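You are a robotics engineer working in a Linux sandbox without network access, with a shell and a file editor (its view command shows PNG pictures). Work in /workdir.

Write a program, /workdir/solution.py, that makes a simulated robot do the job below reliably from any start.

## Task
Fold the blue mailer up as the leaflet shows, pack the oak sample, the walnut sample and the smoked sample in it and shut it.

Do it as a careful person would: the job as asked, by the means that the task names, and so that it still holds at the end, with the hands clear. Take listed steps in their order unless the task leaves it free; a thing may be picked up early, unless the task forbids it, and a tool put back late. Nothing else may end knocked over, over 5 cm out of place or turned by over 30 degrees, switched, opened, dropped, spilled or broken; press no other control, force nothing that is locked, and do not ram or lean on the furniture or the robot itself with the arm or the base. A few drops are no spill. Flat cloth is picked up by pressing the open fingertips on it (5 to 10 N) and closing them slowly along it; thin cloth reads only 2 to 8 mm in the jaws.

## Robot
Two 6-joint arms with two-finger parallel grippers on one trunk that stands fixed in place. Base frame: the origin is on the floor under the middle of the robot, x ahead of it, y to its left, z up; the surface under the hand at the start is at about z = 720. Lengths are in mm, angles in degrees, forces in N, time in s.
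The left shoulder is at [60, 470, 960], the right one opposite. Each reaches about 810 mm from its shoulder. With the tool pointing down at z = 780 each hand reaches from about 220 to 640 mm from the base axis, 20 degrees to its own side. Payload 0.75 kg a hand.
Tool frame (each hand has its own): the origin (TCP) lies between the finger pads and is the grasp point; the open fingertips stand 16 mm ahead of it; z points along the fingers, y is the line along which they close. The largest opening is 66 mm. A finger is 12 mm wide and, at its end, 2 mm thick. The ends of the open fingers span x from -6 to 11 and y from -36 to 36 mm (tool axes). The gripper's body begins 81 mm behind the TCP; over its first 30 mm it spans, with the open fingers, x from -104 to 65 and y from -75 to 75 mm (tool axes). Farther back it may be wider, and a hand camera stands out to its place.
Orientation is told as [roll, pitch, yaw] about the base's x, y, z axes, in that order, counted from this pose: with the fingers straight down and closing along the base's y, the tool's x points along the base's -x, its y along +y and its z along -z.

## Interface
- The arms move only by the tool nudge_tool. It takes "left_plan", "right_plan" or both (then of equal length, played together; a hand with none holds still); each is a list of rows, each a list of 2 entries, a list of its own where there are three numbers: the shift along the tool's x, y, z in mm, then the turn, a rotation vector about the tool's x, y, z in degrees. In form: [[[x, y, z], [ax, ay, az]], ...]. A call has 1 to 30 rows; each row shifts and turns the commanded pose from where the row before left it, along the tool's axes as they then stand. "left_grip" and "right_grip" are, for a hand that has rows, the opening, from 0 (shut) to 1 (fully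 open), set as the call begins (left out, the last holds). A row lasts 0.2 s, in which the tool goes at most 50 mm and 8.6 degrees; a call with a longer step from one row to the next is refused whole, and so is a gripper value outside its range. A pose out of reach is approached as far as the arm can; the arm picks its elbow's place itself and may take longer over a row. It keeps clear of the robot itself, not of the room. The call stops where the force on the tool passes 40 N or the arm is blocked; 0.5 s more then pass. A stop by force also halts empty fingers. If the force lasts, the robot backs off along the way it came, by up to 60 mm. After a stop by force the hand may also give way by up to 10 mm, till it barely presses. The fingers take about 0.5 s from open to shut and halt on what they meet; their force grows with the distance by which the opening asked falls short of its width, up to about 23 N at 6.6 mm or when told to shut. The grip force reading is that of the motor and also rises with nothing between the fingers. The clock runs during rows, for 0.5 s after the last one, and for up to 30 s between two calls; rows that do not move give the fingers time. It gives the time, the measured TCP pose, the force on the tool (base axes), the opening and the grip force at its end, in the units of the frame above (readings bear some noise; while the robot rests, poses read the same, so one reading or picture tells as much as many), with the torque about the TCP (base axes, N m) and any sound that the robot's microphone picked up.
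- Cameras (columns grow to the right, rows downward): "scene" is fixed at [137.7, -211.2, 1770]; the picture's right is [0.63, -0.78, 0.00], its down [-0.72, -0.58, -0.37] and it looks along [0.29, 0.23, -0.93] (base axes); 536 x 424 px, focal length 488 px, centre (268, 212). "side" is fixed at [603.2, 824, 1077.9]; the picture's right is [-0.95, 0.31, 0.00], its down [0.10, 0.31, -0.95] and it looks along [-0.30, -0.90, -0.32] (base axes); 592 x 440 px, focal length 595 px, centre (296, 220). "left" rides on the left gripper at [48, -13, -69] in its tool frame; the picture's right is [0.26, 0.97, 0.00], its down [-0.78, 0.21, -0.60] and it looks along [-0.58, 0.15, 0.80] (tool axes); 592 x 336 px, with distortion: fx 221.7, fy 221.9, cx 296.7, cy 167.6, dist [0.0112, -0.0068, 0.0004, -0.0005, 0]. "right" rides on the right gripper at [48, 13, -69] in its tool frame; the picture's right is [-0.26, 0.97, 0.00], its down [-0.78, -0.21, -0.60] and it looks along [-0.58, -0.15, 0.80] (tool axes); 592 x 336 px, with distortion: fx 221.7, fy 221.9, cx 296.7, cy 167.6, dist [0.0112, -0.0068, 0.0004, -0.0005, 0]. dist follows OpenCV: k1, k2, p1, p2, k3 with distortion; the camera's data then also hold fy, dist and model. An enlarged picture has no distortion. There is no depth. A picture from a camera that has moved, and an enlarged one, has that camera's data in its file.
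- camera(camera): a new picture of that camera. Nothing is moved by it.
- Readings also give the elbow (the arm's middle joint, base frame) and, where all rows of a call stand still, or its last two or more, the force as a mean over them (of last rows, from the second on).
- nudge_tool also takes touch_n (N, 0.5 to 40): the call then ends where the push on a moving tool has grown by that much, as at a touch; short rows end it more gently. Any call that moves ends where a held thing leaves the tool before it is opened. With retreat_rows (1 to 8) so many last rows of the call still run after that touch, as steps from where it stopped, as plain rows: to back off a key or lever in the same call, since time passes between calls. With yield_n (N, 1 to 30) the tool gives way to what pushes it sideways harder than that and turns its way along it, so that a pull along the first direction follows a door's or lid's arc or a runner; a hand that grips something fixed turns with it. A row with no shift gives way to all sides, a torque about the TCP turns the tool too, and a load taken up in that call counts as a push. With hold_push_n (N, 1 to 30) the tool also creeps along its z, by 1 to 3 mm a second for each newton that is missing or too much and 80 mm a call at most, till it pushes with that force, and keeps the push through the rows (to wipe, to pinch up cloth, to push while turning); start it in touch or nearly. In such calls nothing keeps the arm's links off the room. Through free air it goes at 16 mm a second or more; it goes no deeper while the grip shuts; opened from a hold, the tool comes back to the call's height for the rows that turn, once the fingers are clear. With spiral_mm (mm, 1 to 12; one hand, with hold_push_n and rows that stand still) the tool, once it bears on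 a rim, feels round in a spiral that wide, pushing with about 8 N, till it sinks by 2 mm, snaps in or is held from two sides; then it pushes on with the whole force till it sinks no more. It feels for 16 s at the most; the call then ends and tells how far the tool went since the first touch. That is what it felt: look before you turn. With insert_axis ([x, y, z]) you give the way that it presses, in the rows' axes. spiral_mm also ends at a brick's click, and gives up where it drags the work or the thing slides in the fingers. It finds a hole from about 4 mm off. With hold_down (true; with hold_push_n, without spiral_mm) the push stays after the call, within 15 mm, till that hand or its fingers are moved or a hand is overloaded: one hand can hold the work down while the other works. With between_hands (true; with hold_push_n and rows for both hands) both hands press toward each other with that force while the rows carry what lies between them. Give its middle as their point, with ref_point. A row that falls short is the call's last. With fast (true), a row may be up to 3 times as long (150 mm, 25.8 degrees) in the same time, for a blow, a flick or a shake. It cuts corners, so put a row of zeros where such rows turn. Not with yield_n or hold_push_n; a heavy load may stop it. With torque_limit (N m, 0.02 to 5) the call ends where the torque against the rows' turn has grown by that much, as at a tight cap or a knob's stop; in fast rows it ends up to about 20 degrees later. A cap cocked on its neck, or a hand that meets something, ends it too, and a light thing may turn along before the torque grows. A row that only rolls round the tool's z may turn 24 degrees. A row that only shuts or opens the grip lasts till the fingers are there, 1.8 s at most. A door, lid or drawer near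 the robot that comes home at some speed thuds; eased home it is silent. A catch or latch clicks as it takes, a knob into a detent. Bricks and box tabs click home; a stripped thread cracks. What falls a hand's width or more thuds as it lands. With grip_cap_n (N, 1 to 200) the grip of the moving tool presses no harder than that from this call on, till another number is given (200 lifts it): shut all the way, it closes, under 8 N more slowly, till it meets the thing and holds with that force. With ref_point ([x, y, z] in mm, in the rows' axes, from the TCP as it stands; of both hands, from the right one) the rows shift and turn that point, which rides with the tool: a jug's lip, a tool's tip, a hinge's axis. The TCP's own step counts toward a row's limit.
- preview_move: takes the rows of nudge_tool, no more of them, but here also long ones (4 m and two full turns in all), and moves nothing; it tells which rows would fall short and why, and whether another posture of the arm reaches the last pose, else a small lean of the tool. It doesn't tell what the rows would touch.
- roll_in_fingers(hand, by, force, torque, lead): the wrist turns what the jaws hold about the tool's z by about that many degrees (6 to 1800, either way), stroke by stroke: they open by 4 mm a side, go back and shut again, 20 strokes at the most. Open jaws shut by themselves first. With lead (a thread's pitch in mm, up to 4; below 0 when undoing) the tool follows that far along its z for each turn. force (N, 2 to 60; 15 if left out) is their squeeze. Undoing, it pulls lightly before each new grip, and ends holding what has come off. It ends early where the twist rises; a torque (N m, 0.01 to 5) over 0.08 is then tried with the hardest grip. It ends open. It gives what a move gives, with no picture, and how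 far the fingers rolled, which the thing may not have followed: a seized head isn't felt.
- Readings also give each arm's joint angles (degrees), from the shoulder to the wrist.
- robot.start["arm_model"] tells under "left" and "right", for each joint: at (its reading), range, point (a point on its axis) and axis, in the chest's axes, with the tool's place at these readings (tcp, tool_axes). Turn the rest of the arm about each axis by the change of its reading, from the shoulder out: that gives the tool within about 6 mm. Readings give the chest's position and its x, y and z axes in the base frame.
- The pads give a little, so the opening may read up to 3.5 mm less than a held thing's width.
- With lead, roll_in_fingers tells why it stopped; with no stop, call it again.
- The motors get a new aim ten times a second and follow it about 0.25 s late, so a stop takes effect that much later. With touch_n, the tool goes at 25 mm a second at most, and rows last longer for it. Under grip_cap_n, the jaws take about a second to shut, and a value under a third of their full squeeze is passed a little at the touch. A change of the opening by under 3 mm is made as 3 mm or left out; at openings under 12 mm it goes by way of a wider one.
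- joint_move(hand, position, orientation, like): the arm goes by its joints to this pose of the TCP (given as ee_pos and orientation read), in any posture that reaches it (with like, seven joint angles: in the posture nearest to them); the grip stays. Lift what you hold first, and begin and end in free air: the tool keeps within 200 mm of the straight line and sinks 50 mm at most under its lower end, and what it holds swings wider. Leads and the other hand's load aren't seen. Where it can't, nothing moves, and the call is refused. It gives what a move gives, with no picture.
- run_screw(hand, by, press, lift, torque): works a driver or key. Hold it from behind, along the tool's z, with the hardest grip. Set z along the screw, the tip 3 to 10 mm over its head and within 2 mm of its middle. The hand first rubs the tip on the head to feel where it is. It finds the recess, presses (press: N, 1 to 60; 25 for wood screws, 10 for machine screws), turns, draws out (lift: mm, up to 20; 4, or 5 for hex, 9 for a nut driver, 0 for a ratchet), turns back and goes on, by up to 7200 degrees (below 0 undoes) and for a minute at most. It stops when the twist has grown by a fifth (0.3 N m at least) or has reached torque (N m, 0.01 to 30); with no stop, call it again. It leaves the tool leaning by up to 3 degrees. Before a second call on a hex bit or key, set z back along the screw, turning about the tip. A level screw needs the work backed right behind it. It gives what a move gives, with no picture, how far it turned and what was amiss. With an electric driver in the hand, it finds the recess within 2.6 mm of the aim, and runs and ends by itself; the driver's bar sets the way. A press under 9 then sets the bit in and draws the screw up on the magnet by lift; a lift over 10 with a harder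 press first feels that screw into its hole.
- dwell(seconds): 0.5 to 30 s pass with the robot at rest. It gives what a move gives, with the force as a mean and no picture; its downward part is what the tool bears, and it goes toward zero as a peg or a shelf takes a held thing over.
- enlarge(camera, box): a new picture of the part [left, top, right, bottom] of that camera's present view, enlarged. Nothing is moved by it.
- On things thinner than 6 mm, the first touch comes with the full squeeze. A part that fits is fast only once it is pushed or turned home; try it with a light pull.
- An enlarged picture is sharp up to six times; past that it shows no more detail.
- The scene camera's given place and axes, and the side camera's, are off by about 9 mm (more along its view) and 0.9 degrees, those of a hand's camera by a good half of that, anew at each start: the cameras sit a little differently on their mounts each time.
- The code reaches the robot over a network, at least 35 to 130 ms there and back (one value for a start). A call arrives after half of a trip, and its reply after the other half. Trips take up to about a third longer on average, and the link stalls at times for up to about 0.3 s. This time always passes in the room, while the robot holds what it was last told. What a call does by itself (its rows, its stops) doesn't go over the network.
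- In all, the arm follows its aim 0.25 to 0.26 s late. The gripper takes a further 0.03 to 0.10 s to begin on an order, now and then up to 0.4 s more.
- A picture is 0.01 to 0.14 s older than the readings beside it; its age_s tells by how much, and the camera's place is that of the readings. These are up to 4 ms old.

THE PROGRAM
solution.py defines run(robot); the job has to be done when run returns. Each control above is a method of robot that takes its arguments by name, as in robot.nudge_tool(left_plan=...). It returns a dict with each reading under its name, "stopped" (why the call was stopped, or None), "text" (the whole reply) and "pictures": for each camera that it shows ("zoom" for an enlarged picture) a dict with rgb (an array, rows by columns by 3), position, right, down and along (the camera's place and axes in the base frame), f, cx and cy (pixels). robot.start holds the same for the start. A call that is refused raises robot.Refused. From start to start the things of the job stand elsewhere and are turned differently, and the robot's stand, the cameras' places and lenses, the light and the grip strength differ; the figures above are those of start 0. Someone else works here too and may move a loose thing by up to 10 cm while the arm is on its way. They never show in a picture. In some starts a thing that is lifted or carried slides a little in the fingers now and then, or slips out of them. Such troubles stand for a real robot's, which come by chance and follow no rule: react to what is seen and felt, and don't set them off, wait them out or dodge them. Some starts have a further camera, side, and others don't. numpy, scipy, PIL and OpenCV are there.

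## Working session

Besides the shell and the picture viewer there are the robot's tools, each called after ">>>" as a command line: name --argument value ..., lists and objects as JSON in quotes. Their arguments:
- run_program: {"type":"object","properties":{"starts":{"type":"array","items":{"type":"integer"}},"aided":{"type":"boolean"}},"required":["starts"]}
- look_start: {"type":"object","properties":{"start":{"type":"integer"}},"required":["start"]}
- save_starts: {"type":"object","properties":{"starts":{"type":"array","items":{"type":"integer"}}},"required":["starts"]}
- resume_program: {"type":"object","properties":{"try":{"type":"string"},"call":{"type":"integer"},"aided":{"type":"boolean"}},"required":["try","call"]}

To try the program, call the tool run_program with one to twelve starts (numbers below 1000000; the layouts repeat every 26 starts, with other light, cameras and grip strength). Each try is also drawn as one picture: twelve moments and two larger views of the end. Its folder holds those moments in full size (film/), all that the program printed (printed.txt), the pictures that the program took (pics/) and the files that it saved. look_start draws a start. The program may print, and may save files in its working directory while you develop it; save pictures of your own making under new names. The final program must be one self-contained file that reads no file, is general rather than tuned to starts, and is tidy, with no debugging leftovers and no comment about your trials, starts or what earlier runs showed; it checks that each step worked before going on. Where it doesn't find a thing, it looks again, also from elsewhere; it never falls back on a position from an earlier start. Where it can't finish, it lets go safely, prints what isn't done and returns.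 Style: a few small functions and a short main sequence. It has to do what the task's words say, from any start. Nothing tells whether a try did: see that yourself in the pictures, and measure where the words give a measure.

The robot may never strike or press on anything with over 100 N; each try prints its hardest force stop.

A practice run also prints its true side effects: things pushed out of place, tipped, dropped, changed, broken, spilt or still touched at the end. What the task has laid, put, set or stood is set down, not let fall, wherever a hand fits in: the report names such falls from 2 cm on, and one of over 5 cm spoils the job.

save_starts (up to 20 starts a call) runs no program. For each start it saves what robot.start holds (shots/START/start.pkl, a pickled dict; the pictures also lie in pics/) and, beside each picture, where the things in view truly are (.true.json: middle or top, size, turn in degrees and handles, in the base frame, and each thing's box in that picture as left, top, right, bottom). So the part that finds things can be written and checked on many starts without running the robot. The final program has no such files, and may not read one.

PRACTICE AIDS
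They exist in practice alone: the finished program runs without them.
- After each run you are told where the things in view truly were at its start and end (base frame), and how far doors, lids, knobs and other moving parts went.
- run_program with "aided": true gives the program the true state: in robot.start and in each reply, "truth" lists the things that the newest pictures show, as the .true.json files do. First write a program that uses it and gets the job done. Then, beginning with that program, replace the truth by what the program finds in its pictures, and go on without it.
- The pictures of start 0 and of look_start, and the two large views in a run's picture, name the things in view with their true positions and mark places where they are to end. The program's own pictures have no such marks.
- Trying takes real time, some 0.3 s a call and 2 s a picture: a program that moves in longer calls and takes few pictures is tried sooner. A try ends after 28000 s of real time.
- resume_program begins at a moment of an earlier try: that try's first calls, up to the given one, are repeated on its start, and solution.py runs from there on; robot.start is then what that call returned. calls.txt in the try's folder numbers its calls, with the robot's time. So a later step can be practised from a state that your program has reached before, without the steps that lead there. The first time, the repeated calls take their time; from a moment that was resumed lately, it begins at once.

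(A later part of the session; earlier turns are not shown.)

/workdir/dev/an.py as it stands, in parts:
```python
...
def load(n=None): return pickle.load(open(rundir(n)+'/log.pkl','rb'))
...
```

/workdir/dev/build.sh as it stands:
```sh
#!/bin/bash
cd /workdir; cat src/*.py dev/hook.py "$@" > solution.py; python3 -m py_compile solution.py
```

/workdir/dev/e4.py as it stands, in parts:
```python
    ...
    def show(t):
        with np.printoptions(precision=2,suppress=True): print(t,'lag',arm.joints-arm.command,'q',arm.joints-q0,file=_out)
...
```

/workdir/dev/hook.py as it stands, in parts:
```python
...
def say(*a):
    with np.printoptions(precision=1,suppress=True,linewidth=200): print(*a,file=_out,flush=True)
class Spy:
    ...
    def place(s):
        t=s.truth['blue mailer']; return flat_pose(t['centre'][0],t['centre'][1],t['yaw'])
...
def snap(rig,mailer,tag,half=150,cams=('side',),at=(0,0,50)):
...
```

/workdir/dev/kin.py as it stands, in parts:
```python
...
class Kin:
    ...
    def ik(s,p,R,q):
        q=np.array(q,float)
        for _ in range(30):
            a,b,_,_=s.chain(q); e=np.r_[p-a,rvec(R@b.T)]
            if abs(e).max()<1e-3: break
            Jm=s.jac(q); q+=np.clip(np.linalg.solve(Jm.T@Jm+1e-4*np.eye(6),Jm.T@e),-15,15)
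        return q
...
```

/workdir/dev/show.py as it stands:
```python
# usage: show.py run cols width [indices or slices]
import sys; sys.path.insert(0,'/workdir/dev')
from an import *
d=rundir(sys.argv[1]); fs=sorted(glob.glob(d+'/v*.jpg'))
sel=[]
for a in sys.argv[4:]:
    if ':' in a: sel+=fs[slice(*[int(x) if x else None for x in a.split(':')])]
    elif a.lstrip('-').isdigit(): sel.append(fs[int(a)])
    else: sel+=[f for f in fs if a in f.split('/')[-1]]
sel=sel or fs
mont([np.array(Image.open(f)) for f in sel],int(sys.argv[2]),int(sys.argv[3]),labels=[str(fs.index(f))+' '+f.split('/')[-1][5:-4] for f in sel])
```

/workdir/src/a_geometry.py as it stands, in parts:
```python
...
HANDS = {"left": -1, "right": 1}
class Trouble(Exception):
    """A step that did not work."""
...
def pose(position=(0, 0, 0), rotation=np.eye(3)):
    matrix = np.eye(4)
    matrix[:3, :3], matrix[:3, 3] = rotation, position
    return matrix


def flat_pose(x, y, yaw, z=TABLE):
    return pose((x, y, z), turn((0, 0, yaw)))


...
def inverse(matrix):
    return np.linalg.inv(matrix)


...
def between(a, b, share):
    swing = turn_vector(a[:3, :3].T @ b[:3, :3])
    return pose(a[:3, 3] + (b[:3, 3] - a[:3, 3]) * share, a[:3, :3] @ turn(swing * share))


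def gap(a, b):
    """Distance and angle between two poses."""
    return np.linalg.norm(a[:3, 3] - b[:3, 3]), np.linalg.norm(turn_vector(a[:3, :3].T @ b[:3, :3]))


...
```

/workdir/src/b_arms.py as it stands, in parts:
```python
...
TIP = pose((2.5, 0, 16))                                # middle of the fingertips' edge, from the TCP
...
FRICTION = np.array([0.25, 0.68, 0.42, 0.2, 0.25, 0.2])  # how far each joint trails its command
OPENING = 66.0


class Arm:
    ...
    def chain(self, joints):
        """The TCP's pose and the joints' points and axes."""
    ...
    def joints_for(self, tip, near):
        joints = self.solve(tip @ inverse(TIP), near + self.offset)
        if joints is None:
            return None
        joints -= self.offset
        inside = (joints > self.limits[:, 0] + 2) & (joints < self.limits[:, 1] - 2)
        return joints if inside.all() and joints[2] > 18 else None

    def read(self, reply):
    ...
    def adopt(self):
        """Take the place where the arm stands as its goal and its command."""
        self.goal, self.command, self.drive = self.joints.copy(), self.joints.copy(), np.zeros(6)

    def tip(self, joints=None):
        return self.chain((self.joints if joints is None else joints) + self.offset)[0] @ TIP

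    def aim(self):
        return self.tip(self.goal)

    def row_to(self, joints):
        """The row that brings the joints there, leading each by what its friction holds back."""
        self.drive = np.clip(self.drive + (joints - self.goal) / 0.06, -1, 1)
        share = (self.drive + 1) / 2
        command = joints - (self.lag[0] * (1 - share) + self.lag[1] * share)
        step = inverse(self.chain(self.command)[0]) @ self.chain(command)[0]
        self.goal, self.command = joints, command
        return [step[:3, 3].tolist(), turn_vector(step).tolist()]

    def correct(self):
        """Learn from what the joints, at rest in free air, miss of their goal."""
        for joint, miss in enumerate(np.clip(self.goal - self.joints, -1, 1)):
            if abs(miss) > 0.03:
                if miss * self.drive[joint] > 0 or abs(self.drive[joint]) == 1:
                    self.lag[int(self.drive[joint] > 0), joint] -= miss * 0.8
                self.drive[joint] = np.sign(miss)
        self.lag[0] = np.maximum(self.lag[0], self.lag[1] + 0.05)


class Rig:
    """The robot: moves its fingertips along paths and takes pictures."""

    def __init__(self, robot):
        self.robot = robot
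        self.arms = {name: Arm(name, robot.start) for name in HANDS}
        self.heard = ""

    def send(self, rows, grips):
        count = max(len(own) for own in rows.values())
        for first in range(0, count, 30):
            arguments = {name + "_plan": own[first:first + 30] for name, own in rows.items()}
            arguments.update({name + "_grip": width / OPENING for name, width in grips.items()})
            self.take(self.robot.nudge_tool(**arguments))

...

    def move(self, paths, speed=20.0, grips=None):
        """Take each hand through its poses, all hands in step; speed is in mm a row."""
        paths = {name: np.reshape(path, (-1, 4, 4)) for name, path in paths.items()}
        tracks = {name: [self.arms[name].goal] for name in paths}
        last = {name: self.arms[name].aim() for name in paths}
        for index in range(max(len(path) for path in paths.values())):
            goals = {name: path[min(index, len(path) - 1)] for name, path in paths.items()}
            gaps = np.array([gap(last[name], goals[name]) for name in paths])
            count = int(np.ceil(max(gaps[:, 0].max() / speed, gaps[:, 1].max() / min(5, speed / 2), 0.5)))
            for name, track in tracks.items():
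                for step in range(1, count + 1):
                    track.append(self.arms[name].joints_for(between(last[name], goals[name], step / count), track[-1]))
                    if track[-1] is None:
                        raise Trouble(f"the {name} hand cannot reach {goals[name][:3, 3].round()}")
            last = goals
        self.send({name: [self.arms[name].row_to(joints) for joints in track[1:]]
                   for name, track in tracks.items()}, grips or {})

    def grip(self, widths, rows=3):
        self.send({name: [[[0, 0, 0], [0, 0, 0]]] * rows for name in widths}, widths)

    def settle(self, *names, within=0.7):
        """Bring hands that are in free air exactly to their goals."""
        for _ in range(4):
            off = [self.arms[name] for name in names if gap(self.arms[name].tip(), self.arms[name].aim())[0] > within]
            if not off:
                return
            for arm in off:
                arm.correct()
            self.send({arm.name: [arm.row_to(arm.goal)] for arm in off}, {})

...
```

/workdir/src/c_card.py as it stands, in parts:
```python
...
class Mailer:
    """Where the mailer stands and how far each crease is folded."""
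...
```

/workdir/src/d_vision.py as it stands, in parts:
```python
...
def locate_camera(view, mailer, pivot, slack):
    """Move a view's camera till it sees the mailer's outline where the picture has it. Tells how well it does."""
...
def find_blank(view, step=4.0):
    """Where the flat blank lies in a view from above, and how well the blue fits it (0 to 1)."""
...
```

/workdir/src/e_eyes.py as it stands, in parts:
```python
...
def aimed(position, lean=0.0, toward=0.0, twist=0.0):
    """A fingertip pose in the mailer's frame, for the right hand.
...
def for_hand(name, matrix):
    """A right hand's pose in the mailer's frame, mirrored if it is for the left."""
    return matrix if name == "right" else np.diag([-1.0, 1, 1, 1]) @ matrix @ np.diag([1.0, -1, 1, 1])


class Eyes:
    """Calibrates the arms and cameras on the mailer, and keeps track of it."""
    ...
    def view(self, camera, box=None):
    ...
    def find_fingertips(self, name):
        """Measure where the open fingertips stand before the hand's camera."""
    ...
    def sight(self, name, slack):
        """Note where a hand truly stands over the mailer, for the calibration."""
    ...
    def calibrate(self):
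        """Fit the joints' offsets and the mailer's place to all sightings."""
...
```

```bash
cd /workdir; python3 - <<'E'
import re
s=open('src/b_arms.py').read()
a=s.index('    def correct(self):'); b=s.index('class Rig:')
s=s[:a]+'''    def learn(self):
        """Learn the joints' friction from what they, at rest in free air, miss of their goal."""
        for joint in np.flatnonzero(np.abs(self.drive) == 1):
            self.lag[int(self.drive[joint] > 0), joint] -= 0.15 * np.clip(self.goal - self.joints, -1, 1)[joint]

    def correct(self):
        """Drive on the joints that are to blame for the fingertips' error."""
        _, points, axes = self.chain(self.joints)
        levers = np.radians(np.linalg.norm(np.cross(axes, self.tip()[:3, 3] - points), axis=1))
        miss = np.clip(self.goal - self.joints, -1, 1)
        for joint in np.flatnonzero(np.abs(miss) * levers > 0.5):
            if miss[joint] * self.drive[joint] > 0.99 * abs(miss[joint]):
                self.trim[joint] += 0.7 * miss[joint]
            else:
                self.drive[joint], self.trim[joint] = np.sign(miss[joint]), 0


'''+s[b:]
s=s.replace('''        self.goal, self.command, self.drive = self.joints.copy(), self.joints.copy(), np.zeros(6)
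''','''        self.goal, self.command = self.joints.copy(), self.joints.copy()
        self.drive, self.trim = np.zeros(6), np.zeros(6)
''')
s=s.replace('''        share = (self.drive + 1) / 2
        command = joints - (''','''        self.trim *= np.exp(-np.abs(joints - self.goal))
        share = (self.drive + 1) / 2
        command = joints + self.trim - (''')
s=s.replace('''within=0.7):
        """Bring hands that are in free air exactly to their goals."""
        for _ in range(4):''','''within=1.2):
        """Bring hands that are in free air exactly to their goals."""
        for name in names:
            self.arms[name].learn()
        for _ in range(5):''')
open('src/b_arms.py','w').write(s)
E
cat > dev/common.py <<'E'

def park(rig):
    rig.move({n:flat_pose(340,0,-90)@for_hand(n,aimed((300,0,230),twist=-45)) for n in HANDS},speed=40)
def calib(rig,eyes):
    park(rig)
    v=eyes.view('scene'); eyes.mailer,score=find_blank(v)
    for name in HANDS:
        arm=rig.arms[name]; first=True
        for p in (aimed((60,10,130),twist=-45),aimed((40,10,55),twist=-45),aimed((100,30,70),twist=0),aimed((110,30,70),30,0,0),aimed((150,20,70),45,0,0),aimed((110,30,80),30,0,-60),aimed((80,30,90),20,60,-80),aimed((60,0,70),twist=-90)):
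            rig.move({name:eyes.mailer.place@for_hand(name,p)},speed=30); rig.settle(name)
            if not first and name not in eyes.tips_seen: eyes.tips_seen[name]=eyes.find_fingertips(name)
            ok=eyes.sight(name,(15,4) if first else (5,2)); r=eyes.calibrate(); first=False
            if not ok: say('sight failed')
        park(rig)
    v=eyes.view('scene'); say('scene cam',locate_camera(v,eyes.mailer,eyes.mailer.place[:3,3],(15,1.5))); eyes.scene=v.camera
def checkpoint(rig,eyes,name):
    st=dict(arms={n:a.__dict__ for n,a in rig.arms.items()},eyes={k:v for k,v in eyes.__dict__.items() if k not in('rig','mailer')},mailer=eyes.mailer.__dict__,pics=rig.pics,start=rig.start0,extra={k:v for k,v in rig.__dict__.items() if k not in('robot','arms','pics','start0')})
    pickle.dump(st,open('ck_%s.pkl'%name,'wb')); say('CHECKPOINT',name,'call',rig.robot.calls+rig.base)
def begin(robot,ck=None):
    spy=Spy(robot)
    if ck is None:
        rig=Rig(spy); rig.pics=robot.start['pictures']; rig.start0=robot.start; rig.base=0; return rig,Eyes(rig)
    st=pickle.load(open(ck,'rb')); spy.start=st['start']; rig=Rig(spy); eyes=Eyes(rig); rig.__dict__.update(st['extra']); rig.pics=st['pics']; rig.start0=st['start']
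    for n,a in rig.arms.items(): a.__dict__.update(st['arms'][n])
    eyes.__dict__.update(st['eyes']); eyes.mailer=Mailer(None); eyes.mailer.__dict__.update(st['mailer']); rig.base=0
    return rig,eyes
def err(rig,eyes,n):
    a=rig.arms[n]; I=inverse(eyes.mailer.place); say('   ',n,'at',(I@a.tip())[:3,3],'err',(I@a.tip())[:3,3]-(I@a.aim())[:3,3],'F',I[:3,:3]@a.force)
E
cat > dev/e5.py <<'E'

def run(robot):
    rig,eyes=begin(robot); calib(rig,eyes); checkpoint(rig,eyes,'cal')
    M=eyes.mailer
    def go(speed=15,**p): rig.move({n:[M.place@for_hand(n,x) for x in (v if isinstance(v,list) else [v])] for n,v in p.items()},speed)
    def shot(t): snap(rig,M,t,170,('scene','side'),at=(90,0,50))
    rig.grip({'left':0,'right':0})
    go(30,left=aimed((50,0,25),30,0,0),right=aimed((228,25,25),35,0,-90)); rig.settle('left','right')
    for z in(10,6,3,0,-3): go(4,left=aimed((50,0,z),30,0,0)); err(rig,eyes,'left')
    for z in(8,4,2,0,-1.5): go(4,right=aimed((228,25,z),35,0,-90)); err(rig,eyes,'right')
    for u in(220,216,213,211): go(3,right=aimed((u,25,-1.5),35,0,-90)); err(rig,eyes,'right')
    snap(rig,M,'edge',40,at=(215,25,10))
    for u,z in((211,4),(209,10),(206,20)): go(3,right=aimed((u,25,z),35,0,-90)); err(rig,eyes,'right')
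    shot('lift')
    arc=lambda a,r:aimed((88+r*np.cos(np.radians(a)),25,r*np.sin(np.radians(a))),35,0,-90)
    last=10
    for top in(40,70,100):
        go(6,right=[arc(a,110) for a in range(last,top+1,10)]); shot('at%d'%top); err(rig,eyes,'right')
        go(6,right=[arc(a,110) for a in range(top,9,-10)]); shot('rel%d'%top)
E
dev/build.sh dev/common.py dev/e5.py
```

```text
(no output)
```

>>> run_program --starts '[25]' --aided true

```text
start 25: the program ran to its end; ended at 134 s after 117 calls; force stops 0; side effects: post box is still touched; picture: runs/009_start25/film.png
truly, at the start (base frame, mm): blue mailer middle [312.0, -28.0, 721.0], turned -84.0 degrees; oak sample middle [549.0, 376.0, 728.0], turned 162.0 degrees; blue mailer inside top [316.0, -27.0, 723.0], turned -84.0 degrees; walnut sample middle [514.0, 273.0, 728.0], turned 127.0 degrees; smoked sample middle [447.0, -216.0, 728.0], turned -90.0 degrees; blue mailer right outer wall middle [324.0, -146.0, 721.0], turned to -0.0 degrees (shut 90.0, open 0.0); blue mailer back wall middle [393.0, -19.0, 721.0], turned to -0.0 degrees (shut 90.0, open 0.0); blue mailer right back ear middle [403.0, -126.0, 721.0], turned to 0.0 degrees (shut 90.0, open 0.0); blue mailer right wall top middle [327.0, -180.0, 721.0], turned to -0.0 degrees (shut 90.0, open 0.0); blue mailer front wall middle [230.0, -36.0, 721.0], turned to 0.0 degrees (shut 90.0, open 0.0); blue mailer right front ear middle [242.0, -143.0, 721.0], turned to -0.0 degrees (shut 90.0, open 0.0); blue mailer right inner wall middle [330.0, -212.0, 721.0], turned to -0.0 degrees (shut 90.0, open 0.0); blue mailer lid middle [473.0, -11.0, 721.0], turned to -0.0 degrees (shut 90.0, open 0.0); blue mailer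 right lid wing middle [483.0, -110.0, 721.0], turned to 0.0 degrees (shut 90.0, open 0.0); blue mailer left inner wall middle [293.0, 157.0, 721.0], turned to -0.0 degrees (shut 90.0, open 0.0); blue mailer left back ear middle [381.0, 87.0, 721.0], turned to 0.0 degrees (shut 90.0, open 0.0)
truly, at the end (base frame, mm): blue mailer middle [316.0, -33.0, 721.0], turned -84.0 degrees; oak sample middle [549.0, 376.0, 728.0], turned 162.0 degrees; blue mailer inside top [320.0, -33.0, 723.0], turned -84.0 degrees; walnut sample middle [514.0, 273.0, 728.0], turned 127.0 degrees; smoked sample middle [447.0, -216.0, 728.0], turned -90.0 degrees; blue mailer right inner wall middle [336.0, -218.0, 722.0], turned to 0.0 degrees (shut 90.0, open 0.0); blue mailer right wall top middle [333.0, -185.0, 722.0], turned to -0.0 degrees (shut 90.0, open 0.0); blue mailer left outer wall middle [304.0, 85.0, 722.0], turned to 0.0 degrees (shut 90.0, open 0.0); blue mailer right outer wall middle [329.0, -152.0, 722.0], turned to 0.0 degrees (shut 90.0, open 0.0); blue mailer left back ear middle [385.0, 82.0, 722.0], turned to 0.0 degrees (shut 90.0, open 0.0); blue mailer left wall top middle [300.0, 118.0, 722.0], turned to -0.0 degrees (shut 90.0, open 0.0); blue mailer back wall middle [398.0, -25.0, 722.0], turned to 0.0 degrees (shut 90.0, open 0.0); blue mailer left front ear middle [225.0, 65.0, 722.0], turned to 0.0 degrees (shut 90.0, open 0.0); blue mailer front wall middle [235.0, -42.0, 722.0], turned to 0.1 degrees (shut 90.0, open 0.0); blue mailer right back ear middle [408.0, -132.0, 722.0], turned to 0.0 degrees (shut 90.0, open 0.0); blue mailer left inner wall middle [296.0, 151.0, 722.0], turned to -0.0 degrees (shut 90.0, open 0.0)
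truly, parts that move: blue mailer right outer wall turns from 90 (shut) to 0 (open) degrees: -0 at the start, -0 to 0.1 on the way, 0 at the end; blue mailer back wall turns from 90 (shut) to 0 (open) degrees: -0 at the start, -0 to -0 on the way, 0 at the end; blue mailer right back ear turns from 90 (shut) to 0 (open) degrees: 0 at the start, 0 to 0 on the way, 0 at the end; blue mailer right wall top turns from 90 (shut) to 0 (open) degrees: -0 at the start, -0 to 0.1 on the way, -0 at the end; blue mailer front wall turns from 90 (shut) to 0 (open) degrees: 0 at the start, 0 to 0.1 on the way, 0.1 at the end; blue mailer right front ear turns from 90 (shut) to 0 (open) degrees: -0 at the start, -0 to -0 on the way, -0 at the end; blue mailer right inner wall turns from 90 (shut) to 0 (open) degrees: -0 at the start, -0 to 0.1 on the way, 0 at the end; blue mailer lid turns from 90 (shut) to 0 (open) degrees: -0 at the start, -0 to -0 on the way, -0 at the end
```

```bash
cd /workdir; cat $(ls -d runs/* | tail -1)/log.txt; python3 dev/show.py -1 4 400 0 2 4 6 8 10 12 14
```

```text
scene cam 0.9684813753581661
CHECKPOINT cal call 70
    left at [-49.7   2.4  11.5] err [0.3 2.4 1.5] F [-4.  -3.4  5.3]
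    left at [-50.3   2.5   7. ] err [-0.3  2.5  1. ] F [-4.7 -3.   5.7]
    left at [-49.2   2.8   6.8] err [0.8 2.8 3.8] F [-5.  -3.1  6.9]
    left at [-47.9   3.5   6.7] err [2.1 3.5 6.7] F [-7.1 -3.8 11.5]
    left at [-45.2   4.7   6.7] err [4.8 4.7 9.7] F [-7.9 -5.8 15.4]
    right at [226.6  29.5   8.9] err [-1.4  4.5  0.9] F [ 0.4 -2.6  4.6]
    right at [227.3  28.    4. ] err [-0.7  3.1 -0. ] F [ 1.2 -4.2  4.9]
    right at [227.1  28.2   2.8] err [-0.9  3.2  0.8] F [ 1.3 -3.9  5.2]
    right at [227.3  27.8   1.1] err [-0.7  2.8  1.1] F [ 1.7 -6.6  8.6]
    right at [227.4  27.9   1. ] err [-0.6  2.9  2.5] F [ 2.5 -6.7  9.9]
    right at [226.2  29.2   1.1] err [6.2 4.2 2.6] F [12.3 -7.9 12.5]
    right at [225.4  30.    1.1] err [9.4 5.  2.6] F [13.5 -8.2 15.4]
    right at [222.6  31.6   1. ] err [9.6 6.6 2.5] F [12.  -8.2 11.6]
    right at [221.9  33.8   1.2] err [10.9  8.8  2.7] F [12.  -7.1 10. ]
#92 edge  box [[316.0, -32.0, 721.0], -84.0, 0]
    right at [221.7  28.4   2.5] err [10.7  3.4 -1.5] F [ 8.2  5.  -7.1]
    right at [206.   21.7  10.9] err [-3.  -3.3  0.9] F [ 0.6  4.6 -6.8]
    right at [203.   21.2  19.9] err [-3.  -3.8 -0.1] F [-1.   3.3 -5.6]
#97 lift  box [[316.0, -33.0, 721.0], -84.0, 0]
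#100 at40  box [[316.0, -33.0, 721.0], -84.0, 0]
    right at [169.9  24.3  72.4] err [-2.4 -0.7  1.7] F [ 0.8 -0.7 -6.3]
#103 rel40  box [[316.0, -33.0, 721.0], -84.0, 0]
#106 at70  box [[316.0, -33.0, 721.0], -84.0, 0]
    right at [124.2  23.7 105.8] err [-1.4 -1.3  2.4] F [ 1.1 -1.3 -5.5]
#109 rel70  box [[316.0, -33.0, 721.0], -84.0, 0]
#113 at100  box [[316.0, -33.0, 721.0], -84.0, 0]
    right at [ 68.6  24.4 107.4] err [-0.3 -0.6 -1. ] F [ 4.7 -6.1  1.9]
#117 rel100  box [[316.0, -33.0, 721.0], -84.0, 0]
```

View /workdir/dev/a.png

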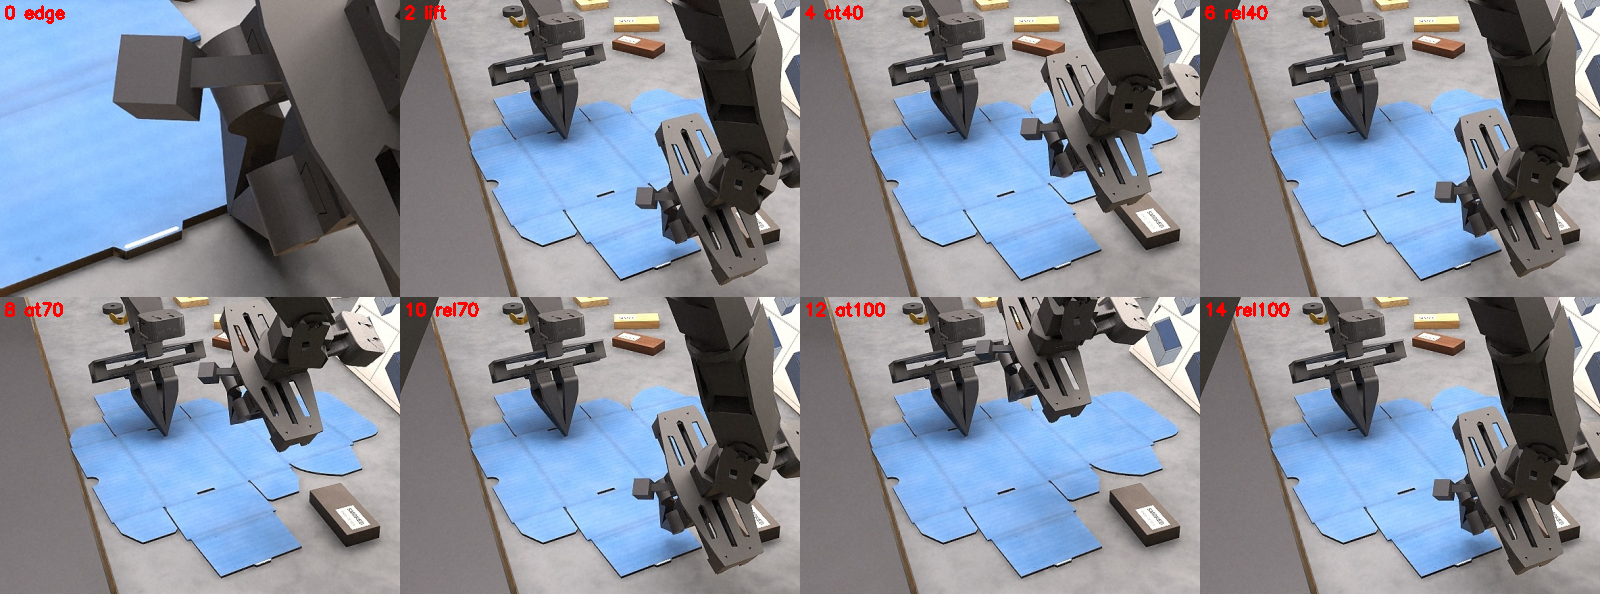

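```bash
cd /workdir/dev; python3 - <<'E'
from kin import *
d=load(6); np.set_printoptions(precision=2)
for h in('left','right'):
    K=Kin(d['start']['arm_model'][h]); L=[];T=[]
    for e in d['log']:
        if e['kind']=='move':
            if e['r']['stopped']: 
                if h in e['r']['stopped']: break
                continue
            q=K.ik(np.array(e['r'][h+'_ee_pos']),ori(e['r'][h+'_orientation']),np.array(e['r'][h+'_joint angles'])[J]); qc=K.ik(*e['cmd'][h],q)
            p,R,pts,axs=K.chain(q); F=np.array(e['r'][h+'_contact_force']); M=np.array(e['r'][h+'_ft_torque'])
            L.append(q-qc); T.append(np.cross(axs,(p-pts)/1000)@F+axs@M)
    L=np.array(L);T=np.array(T)
    for j in range(6):
        a,b=np.polyfit(T[:,j],L[:,j],1); print(h,j,'deg/Nm %.3f'%a,'kp %.0f'%(57.3/a),'b %.2f'%b,'rms %.2f'%np.std(L[:,j]-a*T[:,j]),'range',T[:,j].min().round(2),T[:,j].max().round(2))
E
```

```text
left 0 deg/Nm 0.171 kp 335 b 0.05 rms 0.24 range -1.05 1.11
left 1 deg/Nm 0.304 kp 188 b 0.01 rms 0.45 range -7.58 2.19
left 2 deg/Nm 0.170 kp 337 b -0.05 rms 0.21 range -2.65 3.43
left 3 deg/Nm -0.347 kp -165 b -0.22 rms 0.43 range -0.38 0.3
left 4 deg/Nm 0.021 kp 2719 b 0.04 rms 0.27 range -1.54 2.28
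left 5 deg/Nm 1.310 kp 44 b 0.15 rms 0.45 range -0.16 0.19
right 0 deg/Nm 0.270 kp 212 b -0.07 rms 0.18 range -0.94 1.07
right 1 deg/Nm 0.263 kp 218 b 0.02 rms 0.34 range -8.16 2.38
right 2 deg/Nm 0.151 kp 379 b 0.21 rms 0.25 range -2.43 3.25
right 3 deg/Nm 0.038 kp 1527 b 0.25 rms 0.37 range -0.35 0.41
right 4 deg/Nm -0.000 kp -240001 b -0.21 rms 0.22 range -1.4 2.03
right 5 deg/Nm 1.538 kp 37 b -0.29 rms 0.35 range -0.14 0.15
```

```bash
cd /workdir; python3 - <<'E'
s=open('src/b_arms.py').read()
s=s.replace('''OPENING = 66.0
''','''SOFTNESS = np.array([0.25, 0.28, 0.16, 0.1, 0.05, 0.5])  # how far each joint gives, degrees per N m
OPENING = 66.0
''')
s=s.replace('''        self.drive, self.trim = np.zeros(6), np.zeros(6)
''','''        self.drive, self.trim, self.push = np.zeros(6), np.zeros(6), np.zeros(3)
''')
s=s.replace('''        step = inverse(self.chain(self.command)[0])''','''        command += SOFTNESS * (self.levers(joints) @ self.push) / 1000
        step = inverse(self.chain(self.command)[0])''')
s=s.replace('''    def row_to(self, joints):
        """The row that brings the joints there, leading each by what its friction holds back."""''','''    def levers(self, joints):
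        tool, points, axes = self.chain(joints)
        return np.cross(axes, (tool @ TIP)[:3, 3] - points)

    def row_to(self, joints):
        """The row that brings the joints there, leading each by what friction and the wanted push hold back."""''')
s=s.replace('''        _, points, axes = self.chain(self.joints)
        levers = np.radians(np.linalg.norm(np.cross(axes, self.tip()[:3, 3] - points), axis=1))
''','''        levers = np.radians(np.linalg.norm(self.levers(self.joints), axis=1))
''')
s=s.replace('''    def grip(self''','''    def press(self, name, force):
        """From now on the hand pushes with this force (N, base axes) on what it touches."""
        arm = self.arms[name]
        rows = []
        for arm.push in np.linspace(arm.push, force, 3)[1:]:
            rows.append(arm.row_to(arm.goal))
        self.send({name: rows}, {})

    def grip(self''')
open('src/b_arms.py','w').write(s)
E
cat > dev/e5.py <<'E'

def run(robot):
    rig,eyes=begin(robot,'/workdir/runs/009_start25/ck_cal.pkl')
    for a in rig.arms.values(): a.push=np.zeros(3)
    M=eyes.mailer
    def go(speed=15,**p): rig.move({n:[M.place@for_hand(n,x) for x in (v if isinstance(v,list) else [v])] for n,v in p.items()},speed)
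    def shot(t): snap(rig,M,t,170,('side','scene'),at=(90,0,50))
    rig.grip({'left':0,'right':66})
    low=lambda p,lean=20: aimed(p,lean,0,-90)@pose((0,33,0))
    say(low((0,0,0)))
    go(30,left=aimed((50,0,15),30,0,0),right=low((226,-25,15))); rig.settle('left','right')
    go(4,left=aimed((50,0,6),30,0,0),right=low((226,-25,1))); err(rig,eyes,'left')
    rig.press('left',(0,0,-8)); err(rig,eyes,'left')
    rig.press('right',(0,0,-2)); err(rig,eyes,'right')
    for u in(220,216,213,211): go(3,right=low((u,-25,0))); err(rig,eyes,'right')
    snap(rig,M,'edge',40,at=(215,-25,10))
    rig.press('right',(0,0,0))
    for u,z in((211,3),(210,6),(209,10),(206,20)): go(3,right=low((u,-25,z))); err(rig,eyes,'right'); snap(rig,M,'edge',40,at=(215,-25,10))
    shot('lift')
    arc=lambda a,r:low((88+r*np.cos(np.radians(a)),-25,r*np.sin(np.radians(a))))
    last=10
    for top in(40,70,100):
        go(6,right=[arc(a,110) for a in range(last,top+1,10)]); shot('at%d'%top); err(rig,eyes,'right')
        go(6,right=[arc(a,110) for a in range(top,9,-10)]); shot('rel%d'%top)
E
dev/build.sh dev/common.py dev/e5.py; python3 -c "
exec(open('src/a_geometry.py').read()); exec(open('src/e_eyes.py').read().split('class Eyes')[0]); print((aimed((0,0,0),20,0,-90)@pose((0,33,0))).round(2))"
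```

```text
[[  0.    -0.94  -0.34 -31.01]
 [ -1.    -0.     0.    -0.  ]
 [ -0.     0.34  -0.94  11.29]
 [  0.     0.     0.     1.  ]]
```

>>> resume_program --try "009_start25" --call 70 --aided true

```text
start 25: the program ran to its end; ended at 128 s after 44 calls; force stops 0; side effects: post box is still touched; picture: runs/010_start25/film.png
truly, at the start (base frame, mm): blue mailer middle [312.0, -28.0, 721.0], turned -84.0 degrees; oak sample middle [549.0, 376.0, 728.0], turned 162.0 degrees; blue mailer inside top [316.0, -27.0, 723.0], turned -84.0 degrees; walnut sample middle [514.0, 273.0, 728.0], turned 127.0 degrees; smoked sample middle [447.0, -216.0, 728.0], turned -90.0 degrees; blue mailer right outer wall middle [324.0, -146.0, 721.0], turned to -0.0 degrees (shut 90.0, open 0.0); blue mailer back wall middle [393.0, -19.0, 721.0], turned to -0.0 degrees (shut 90.0, open 0.0); blue mailer right back ear middle [403.0, -126.0, 721.0], turned to 0.0 degrees (shut 90.0, open 0.0); blue mailer right wall top middle [327.0, -180.0, 721.0], turned to -0.0 degrees (shut 90.0, open 0.0); blue mailer front wall middle [230.0, -36.0, 721.0], turned to 0.0 degrees (shut 90.0, open 0.0); blue mailer right front ear middle [242.0, -143.0, 721.0], turned to -0.0 degrees (shut 90.0, open 0.0); blue mailer right inner wall middle [330.0, -212.0, 721.0], turned to -0.0 degrees (shut 90.0, open 0.0); blue mailer lid middle [473.0, -11.0, 721.0], turned to -0.0 degrees (shut 90.0, open 0.0); blue mailer right lid wing middle [483.0, -110.0, 721.0], turned to 0.0 degrees (shut 90.0, open 0.0); blue mailer left inner wall middle [293.0, 157.0, 721.0], turned to -0.0 degrees (shut 90.0, open 0.0); blue mailer left back ear middle [381.0, 87.0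, 721.0], turned to 0.0 degrees (shut 90.0, open 0.0)
truly, at the end (base frame, mm): blue mailer middle [313.0, -29.0, 721.0], turned -84.0 degrees; oak sample middle [549.0, 376.0, 728.0], turned 162.0 degrees; blue mailer inside top [317.0, -28.0, 723.0], turned -84.0 degrees; walnut sample middle [514.0, 273.0, 728.0], turned 127.0 degrees; smoked sample middle [447.0, -216.0, 728.0], turned -90.0 degrees; blue mailer right inner wall middle [331.0, -212.0, 729.0], turned to 16.4 degrees (shut 90.0, open 0.0); blue mailer right wall top middle [328.0, -181.0, 722.0], turned to -1.3 degrees (shut 90.0, open 0.0); blue mailer left outer wall middle [301.0, 90.0, 722.0], turned to 0.1 degrees (shut 90.0, open 0.0); blue mailer right outer wall middle [324.0, -147.0, 722.0], turned to 0.1 degrees (shut 90.0, open 0.0); blue mailer left back ear middle [383.0, 86.0, 722.0], turned to 0.0 degrees (shut 90.0, open 0.0); blue mailer right front ear middle [243.0, -143.0, 722.0], turned to -0.0 degrees (shut 90.0, open 0.0); blue mailer back wall middle [395.0, -21.0, 721.0], turned to 0.0 degrees (shut 90.0, open 0.0); blue mailer left wall top middle [298.0, 124.0, 722.0], turned to -0.0 degrees (shut 90.0, open 0.0); blue mailer left front ear middle [222.0, 71.0, 722.0], turned to 0.0 degrees (shut 90.0, open 0.0); blue mailer front wall middle [232.0, -36.0, 722.0], turned to 0.1 degrees (shut 90.0, open 0.0); blue mailer right back ear middle [403.0, -128.0, 722.0], turned to 0.0 degrees (shut 90.0, open 0.0)
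truly, parts that move: blue mailer right outer wall turns from 90 (shut) to 0 (open) degrees: -0 at the start, -0 to 1.5 on the way, 0.1 at the end; blue mailer back wall turns from 90 (shut) to 0 (open) degrees: -0 at the start, -0 to -0 on the way, 0 at the end; blue mailer right back ear turns from 90 (shut) to 0 (open) degrees: 0 at the start, 0 to 0 on the way, 0 at the end; blue mailer right wall top turns from 90 (shut) to 0 (open) degrees: -0 at the start, -1.4 to 7.6 on the way, -1.3 at the end; blue mailer front wall turns from 90 (shut) to 0 (open) degrees: 0 at the start, 0 to 0.1 on the way, 0.1 at the end; blue mailer right front ear turns from 90 (shut) to 0 (open) degrees: -0 at the start, -0 to -0 on the way, -0 at the end; blue mailer right inner wall turns from 90 (shut) to 0 (open) degrees: -0 at the start, -0 to 16.4 on the way, 16.4 at the end; blue mailer lid turns from 90 (shut) to 0 (open) degrees: -0 at the start, -0 to -0 on the way, -0 at the end
```

```bash
cd /workdir; cat $(ls -d runs/* | tail -1)/log.txt; python3 dev/show.py -1 4 400 0:6 7 9 11 13 15 17
```

```text
[[  0.   -0.9  -0.3 -31. ]
 [ -1.   -0.    0.   -0. ]
 [ -0.    0.3  -0.9  11.3]
 [  0.    0.    0.    1. ]]
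    left at [-49.2   2.2   6.8] err [0.8 2.2 0.8] F [-3.3 -2.9  6.4]
    left at [-48.6   2.8   6.6] err [1.4 2.8 0.6] F [-5.8 -3.6 14. ]
    right at [193.6 -22.7  12.8] err [-1.4  2.3  0.5] F [ 1.9 -2.4  6.9]
    right at [192.8 -22.   12.8] err [3.8 3.  1.5] F [10.7 -7.7  9.1]
    right at [192.  -21.2  12.2] err [7.  3.8 0.9] F [14.2 -8.9 15.5]
    right at [191.5 -20.9  12.4] err [9.5 4.1 1.2] F [ 17.2 -12.2  19.7]
    right at [191.4 -20.7  12.5] err [11.4  4.3  1.2] F [ 18.9 -11.7  21. ]
#13 edge  box [[312.0, -28.0, 721.0], -84.0, 0]
    right at [183.9 -22.2  14.1] err [ 3.9  2.8 -0.2] F [ 3.4  4.4 -6.7]
#16 edge  box [[312.0, -28.0, 721.0], -84.0, 0]
    right at [183.9 -22.   16.4] err [ 4.9  3.  -0.9] F [ 5.2  1.8 -8.1]
#18 edge row=2 box [[312.0, -28.0, 721.0], -84.0, 0]
    right at [184.  -22.   19.8] err [ 6.   3.  -1.5] F [ 7.6 -1.4 -6.7]
#20 edge riw=2 row=2 rwt=2 box [[312.0, -28.0, 721.0], -84.0, 0]
    right at [181.4 -21.9  31.7] err [6.4 3.1 0.4] F [ 7.2 -1.2 -6.3]
#22 edge riw=8 row=1 rwt=8 box [[312.0, -28.0, 721.0], -84.0, 0]
#24 lift riw=8 row=1 rwt=8 box [[312.0, -28.0, 721.0], -84.0, 0]
#27 at40 riw=16 rwt=-1 box [[312.0, -28.0, 721.0], -84.0, 0]
    right at [140.8 -24.2  82.3] err [-0.4  0.8  0.3] F [ 1.  -0.3 -4.8]
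#30 rel40 riw=16 rwt=-1 box [[312.0, -28.0, 721.0], -84.0, 0]
#33 at70 riw=16 rwt=-1 box [[313.0, -28.0, 721.0], -84.0, 0]
    right at [ 95.8 -25.5 115.1] err [ 1.2 -0.5  0.5] F [ 6.4 -4.6  0.7]
#36 rel70 riw=16 rwt=-1 box [[313.0, -28.0, 721.0], -84.0, 0]
#40 at100  box [[313.0, -28.0, 721.0], -84.0, 0]
    right at [ 40.1 -25.4 121.5] err [ 2.2 -0.4  1.9] F [ 7.6 -5.3  1. ]
#44 rel100 riw=16 rwt=-1 box [[313.0, -29.0, 721.0], -84.0, 0]
```

View /workdir/dev/a.png

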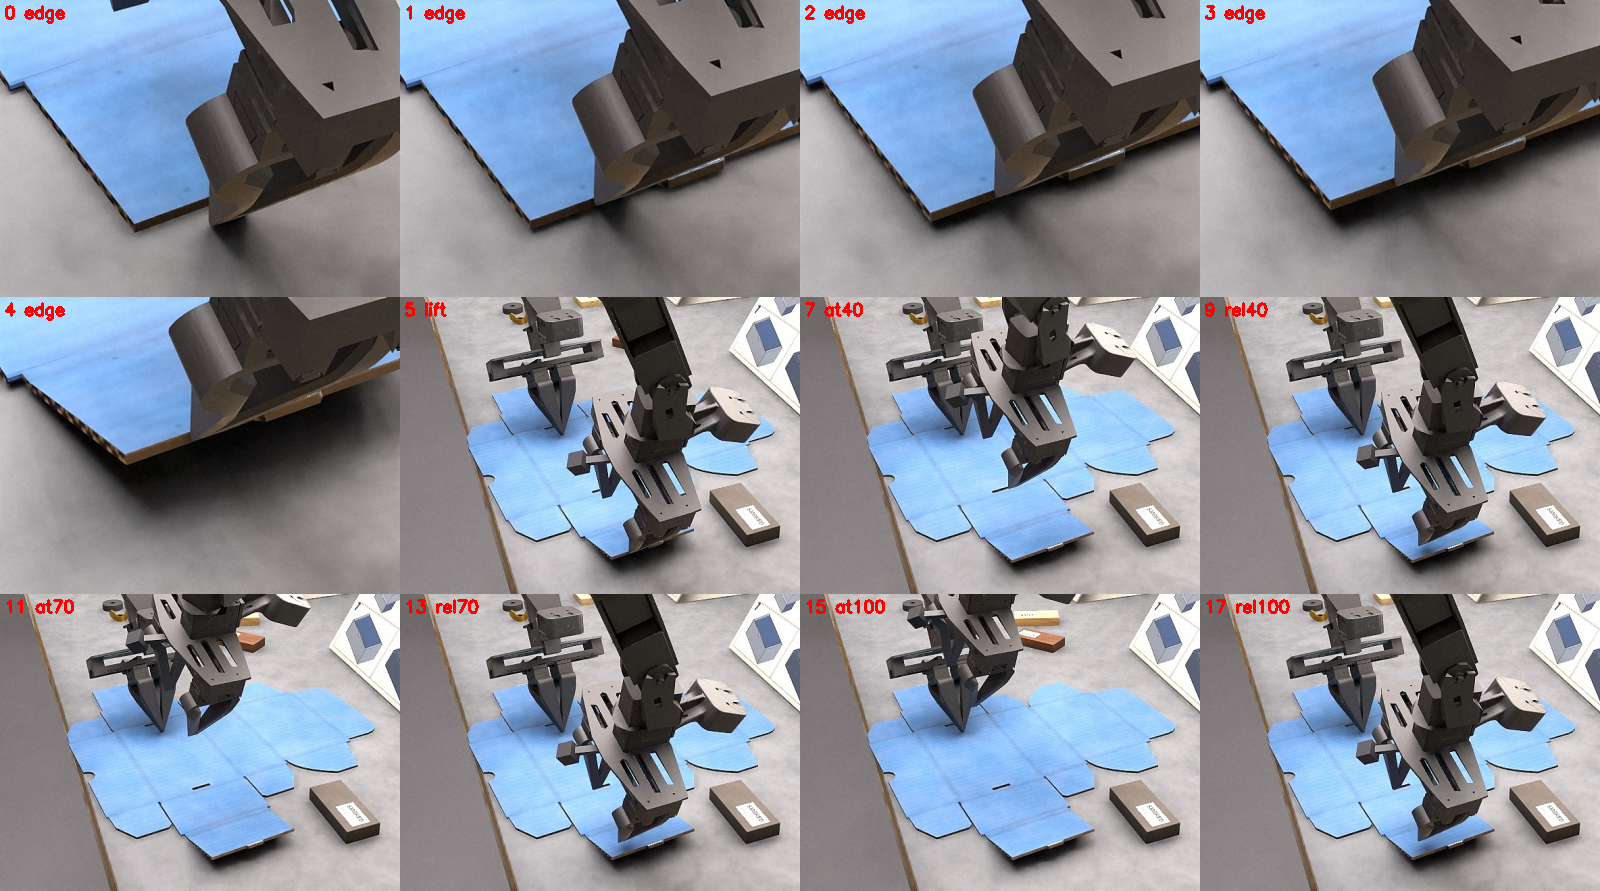

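```bash
cd /workdir
python3 - <<'E'
s=open('src/b_arms.py').read()
a=s.index('    def move(self'); b=s.index('    def grip(self')
s=s[:a]+'''    def move(self, paths, speed=20.0, grips=None, pushes=None):
        """Take each hand through its poses, all hands in step; speed is in mm a row.

        pushes gives, for a hand, the force (N, base axes) that it is to put on the work at each pose.
        """
        paths = {name: np.reshape(path, (-1, 4, 4)) for name, path in paths.items()}
        pushes = {name: np.reshape((pushes or {}).get(name, self.arms[name].push), (-1, 3)) for name in paths}
        tracks = {name: [(self.arms[name].goal, self.arms[name].push)] for name in paths}
        last = {name: self.arms[name].aim() for name in paths}
        for index in range(max(len(path) for path in paths.values())):
            goals = {name: path[min(index, len(path) - 1)] for name, path in paths.items()}
            gaps = np.array([gap(last[name], goals[name]) for name in paths])
            count = int(np.ceil(max(gaps[:, 0].max() / speed, gaps[:, 1].max() / min(5, speed / 2), 0.5)))
            for name, track in tracks.items():
                forces = np.linspace(track[-1][1], pushes[name][min(index, len(pushes[name]) - 1)], count + 1)
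                for step in range(1, count + 1):
                    joints = self.arms[name].joints_for(between(last[name], goals[name], step / count), track[-1][0])
                    if joints is None:
                        raise Trouble(f"the {name} hand cannot reach {goals[name][:3, 3].round()}")
                    track.append((joints, forces[step]))
            last = goals
        self.send({name: [self.arms[name].row_to(*step) for step in track[1:]]
                   for name, track in tracks.items()}, grips or {})

    def press(self, name, force):
        """From now on the hand pushes with this force (N, base axes) on what it touches."""
        arm = self.arms[name]
        self.send({name: [arm.row_to(arm.goal, push) for push in np.linspace(arm.push, force, 3)[1:]]}, {})

'''+s[b:]
s=s.replace('def row_to(self, joints):','def row_to(self, joints, push):').replace('@ self.push) / 1000','@ push) / 1000').replace('self.goal, self.command = joints, command','self.goal, self.command, self.push = joints, command, push').replace('arm.row_to(arm.goal)]','arm.row_to(arm.goal, arm.push)]')
open('src/b_arms.py','w').write(s)
E
cat >> dev/common.py <<'E'
class X:
    """experiment helper; poses/forces are given as for the right hand in the mailer frame"""
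    def __init__(s,rig,eyes): s.rig=rig; s.eyes=eyes
    def go(s,speed=15,F={},grips=None,**p):
        P=s.eyes.mailer.place
        s.rig.move({n:[P@for_hand(n,x) for x in (v if isinstance(v,list) else [v])] for n,v in p.items()},speed,grips,{n:(np.reshape(f,(-1,3))*(HANDS[n],1,1))@P[:3,:3].T for n,f in F.items()})
    def at(s,n): return for_hand(n,inverse(s.eyes.mailer.place)@s.rig.arms[n].tip())
    def err(s,*ns):
        for n in ns: err(s.rig,s.eyes,n)
    def shot(s,t,half=170,at=(0,0,50),cams=('side','scene')): snap(s.rig,s.eyes.mailer,t,half,cams,at)
def cs(a): return np.cos(np.radians(a)),np.sin(np.radians(a))
E
cat > dev/e5.py <<'E'

def catch(x,n,edge,v,lean=15):
    low=lambda p,w: aimed(p,lean,0,-90)@pose((0,w/2,0))
    x.go(30,**{n:low((edge+6,v,12),66)},grips={n:66}); x.rig.settle(n)
    x.go(3,**{n:low((edge+6,v,0),66)},F={n:(0,0,-2.5)})
    p=(x.at(n)@pose((0,-33,0)))[:3,3]; say('landed',p)
    d=p[0]-edge+1.5; w=66-2*d
    x.rig.grip({n:w},2); x.err(n)
    p=(x.at(n)@pose((0,-x.rig.arms[n].width/2,0)))[:3,3]; say('closed',p,x.rig.arms[n].width)
    return p,w
def run(robot):
    rig,eyes=begin(robot,'/workdir/runs/009_start25/ck_cal.pkl'); x=X(rig,eyes)
    for a in rig.arms.values(): a.push=np.zeros(3)
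    x.go(30,left=aimed((60,0,15),30,0,0),grips={'left':0}); rig.settle('left')
    x.go(4,left=aimed((60,0,6),30,0,0),F={'left':(0,0,-9)})
    for name,edge,hin,v in(('ear',132.3,85,-76),('inner',215,156.1,-25)):
        p,w=catch(x,'right',edge,v); x.shot('edge',40,(edge,v,10),('side',))
        r=edge-hin
        arc=lambda a,r,w,lean=15: aimed((hin+r*cs(a)[0],v,1+r*cs(a)[1]),lean,0,-90)@pose((0,w/2,0))
        for A in((0,5,10,15),(20,25,30),(35,40,45)):
            x.go(3,right=[arc(a,r,w) for a in A],F={'right':[(-5*cs(a)[0],0,-5*cs(a)[1]) for a in A]}); x.err('right'); x.shot('at%d'%A[-1],70,(edge-20,v,20),('side',))
        x.go(10,right=arc(45,r+25,w),F={'right':(0,0,0)}); x.shot('rel',70,(edge-20,v,20),('side',))
        x.go(15,right=[arc(10,r+25,0,30),arc(3,r+10,0,30)],grips={'right':0})
        for top in(60,90,120):
            x.go(6,right=[arc(a,r-10,0,30) for a in range(10,top+1,10)]); x.shot('at%d'%top,70,(edge-20,v,20),('side',))
            x.go(6,right=[arc(a,r-10,0,30) for a in range(top,9,-10)]); x.shot('rel',70,(edge-20,v,20),('side',))
        robot.dwell(seconds=20); x.shot('later',70,(edge-20,v,20),('side',))
        x.go(20,right=arc(20,r+40,0))
E
dev/build.sh dev/common.py dev/e5.py
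```

```text
(no output)
```

>>> resume_program --try "009_start25" --call 70 --aided true

```text
start 25: the program ran to its end; ended at 203 s after 64 calls; force stops 0; side effects: post box is still touched; picture: runs/011_start25/film.png
truly, at the start (base frame, mm): blue mailer middle [312.0, -28.0, 721.0], turned -84.0 degrees; oak sample middle [549.0, 376.0, 728.0], turned 162.0 degrees; blue mailer inside top [316.0, -27.0, 723.0], turned -84.0 degrees; walnut sample middle [514.0, 273.0, 728.0], turned 127.0 degrees; smoked sample middle [447.0, -216.0, 728.0], turned -90.0 degrees; blue mailer right outer wall middle [324.0, -146.0, 721.0], turned to -0.0 degrees (shut 90.0, open 0.0); blue mailer back wall middle [393.0, -19.0, 721.0], turned to -0.0 degrees (shut 90.0, open 0.0); blue mailer right back ear middle [403.0, -126.0, 721.0], turned to 0.0 degrees (shut 90.0, open 0.0); blue mailer right wall top middle [327.0, -180.0, 721.0], turned to -0.0 degrees (shut 90.0, open 0.0); blue mailer front wall middle [230.0, -36.0, 721.0], turned to 0.0 degrees (shut 90.0, open 0.0); blue mailer right front ear middle [242.0, -143.0, 721.0], turned to -0.0 degrees (shut 90.0, open 0.0); blue mailer right inner wall middle [330.0, -212.0, 721.0], turned to -0.0 degrees (shut 90.0, open 0.0); blue mailer lid middle [473.0, -11.0, 721.0], turned to -0.0 degrees (shut 90.0, open 0.0); blue mailer right lid wing middle [483.0, -110.0, 721.0], turned to 0.0 degrees (shut 90.0, open 0.0); blue mailer left inner wall middle [293.0, 157.0, 721.0], turned to -0.0 degrees (shut 90.0, open 0.0); blue mailer left back ear middle [381.0, 87.0, 721.0], turned to 0.0 degrees (shut 90.0, open 0.0)
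truly, at the end (base frame, mm): blue mailer middle [317.0, -31.0, 721.0], turned -84.0 degrees; oak sample middle [549.0, 376.0, 728.0], turned 162.0 degrees; blue mailer inside top [321.0, -30.0, 723.0], turned -84.0 degrees; walnut sample middle [514.0, 273.0, 728.0], turned 127.0 degrees; smoked sample middle [447.0, -216.0, 728.0], turned -90.0 degrees; blue mailer left outer wall middle [304.0, 88.0, 722.0], turned to 0.1 degrees (shut 90.0, open 0.0); blue mailer right inner wall middle [337.0, -200.0, 748.0], turned to 58.2 degrees (shut 90.0, open 0.0); blue mailer left wall top middle [300.0, 121.0, 722.0], turned to -0.0 degrees (shut 90.0, open 0.0); blue mailer left back ear middle [386.0, 85.0, 722.0], turned to 0.1 degrees (shut 90.0, open 0.0); blue mailer left front ear middle [225.0, 67.0, 722.0], turned to 0.1 degrees (shut 90.0, open 0.0); blue mailer back wall middle [399.0, -21.0, 721.0], turned to 0.0 degrees (shut 90.0, open 0.0); blue mailer right wall top middle [335.0, -183.0, 722.0], turned to 1.4 degrees (shut 90.0, open 0.0); blue mailer front wall middle [236.0, -40.0, 722.0], turned to 0.2 degrees (shut 90.0, open 0.0); blue mailer left inner wall middle [297.0, 154.0, 722.0], turned to -0.0 degrees (shut 90.0, open 0.0); blue mailer right outer wall middle [331.0, -149.0, 722.0], turned to 0.5 degrees (shut 90.0, open 0.0); blue mailer right front ear middle [249.0, -146.0, 722.0], turned to 0.9 degrees (shut 90.0, open 0.0)
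truly, parts that move: blue mailer right outer wall turns from 90 (shut) to 0 (open) degrees: -0 at the start, -0 to 9.4 on the way, 0.5 at the end; blue mailer back wall turns from 90 (shut) to 0 (open) degrees: -0 at the start, -0 to -0 on the way, 0 at the end; blue mailer right back ear turns from 90 (shut) to 0 (open) degrees: 0 at the start, 0 to 0.2 on the way, 0.2 at the end; blue mailer right wall top turns from 90 (shut) to 0 (open) degrees: -0 at the start, -1.6 to 14.8 on the way, 1.4 at the end; blue mailer front wall turns from 90 (shut) to 0 (open) degrees: 0 at the start, 0 to 0.2 on the way, 0.2 at the end; blue mailer right front ear turns from 90 (shut) to 0 (open) degrees: -0 at the start, -0 to 1.1 on the way, 0.9 at the end; blue mailer right inner wall turns from 90 (shut) to 0 (open) degrees: -0 at the start, -0.1 to 114.8 on the way, 58.2 at the end; blue mailer lid turns from 90 (shut) to 0 (open) degrees: -0 at the start, -0 to -0 on the way, 0 at the end
```

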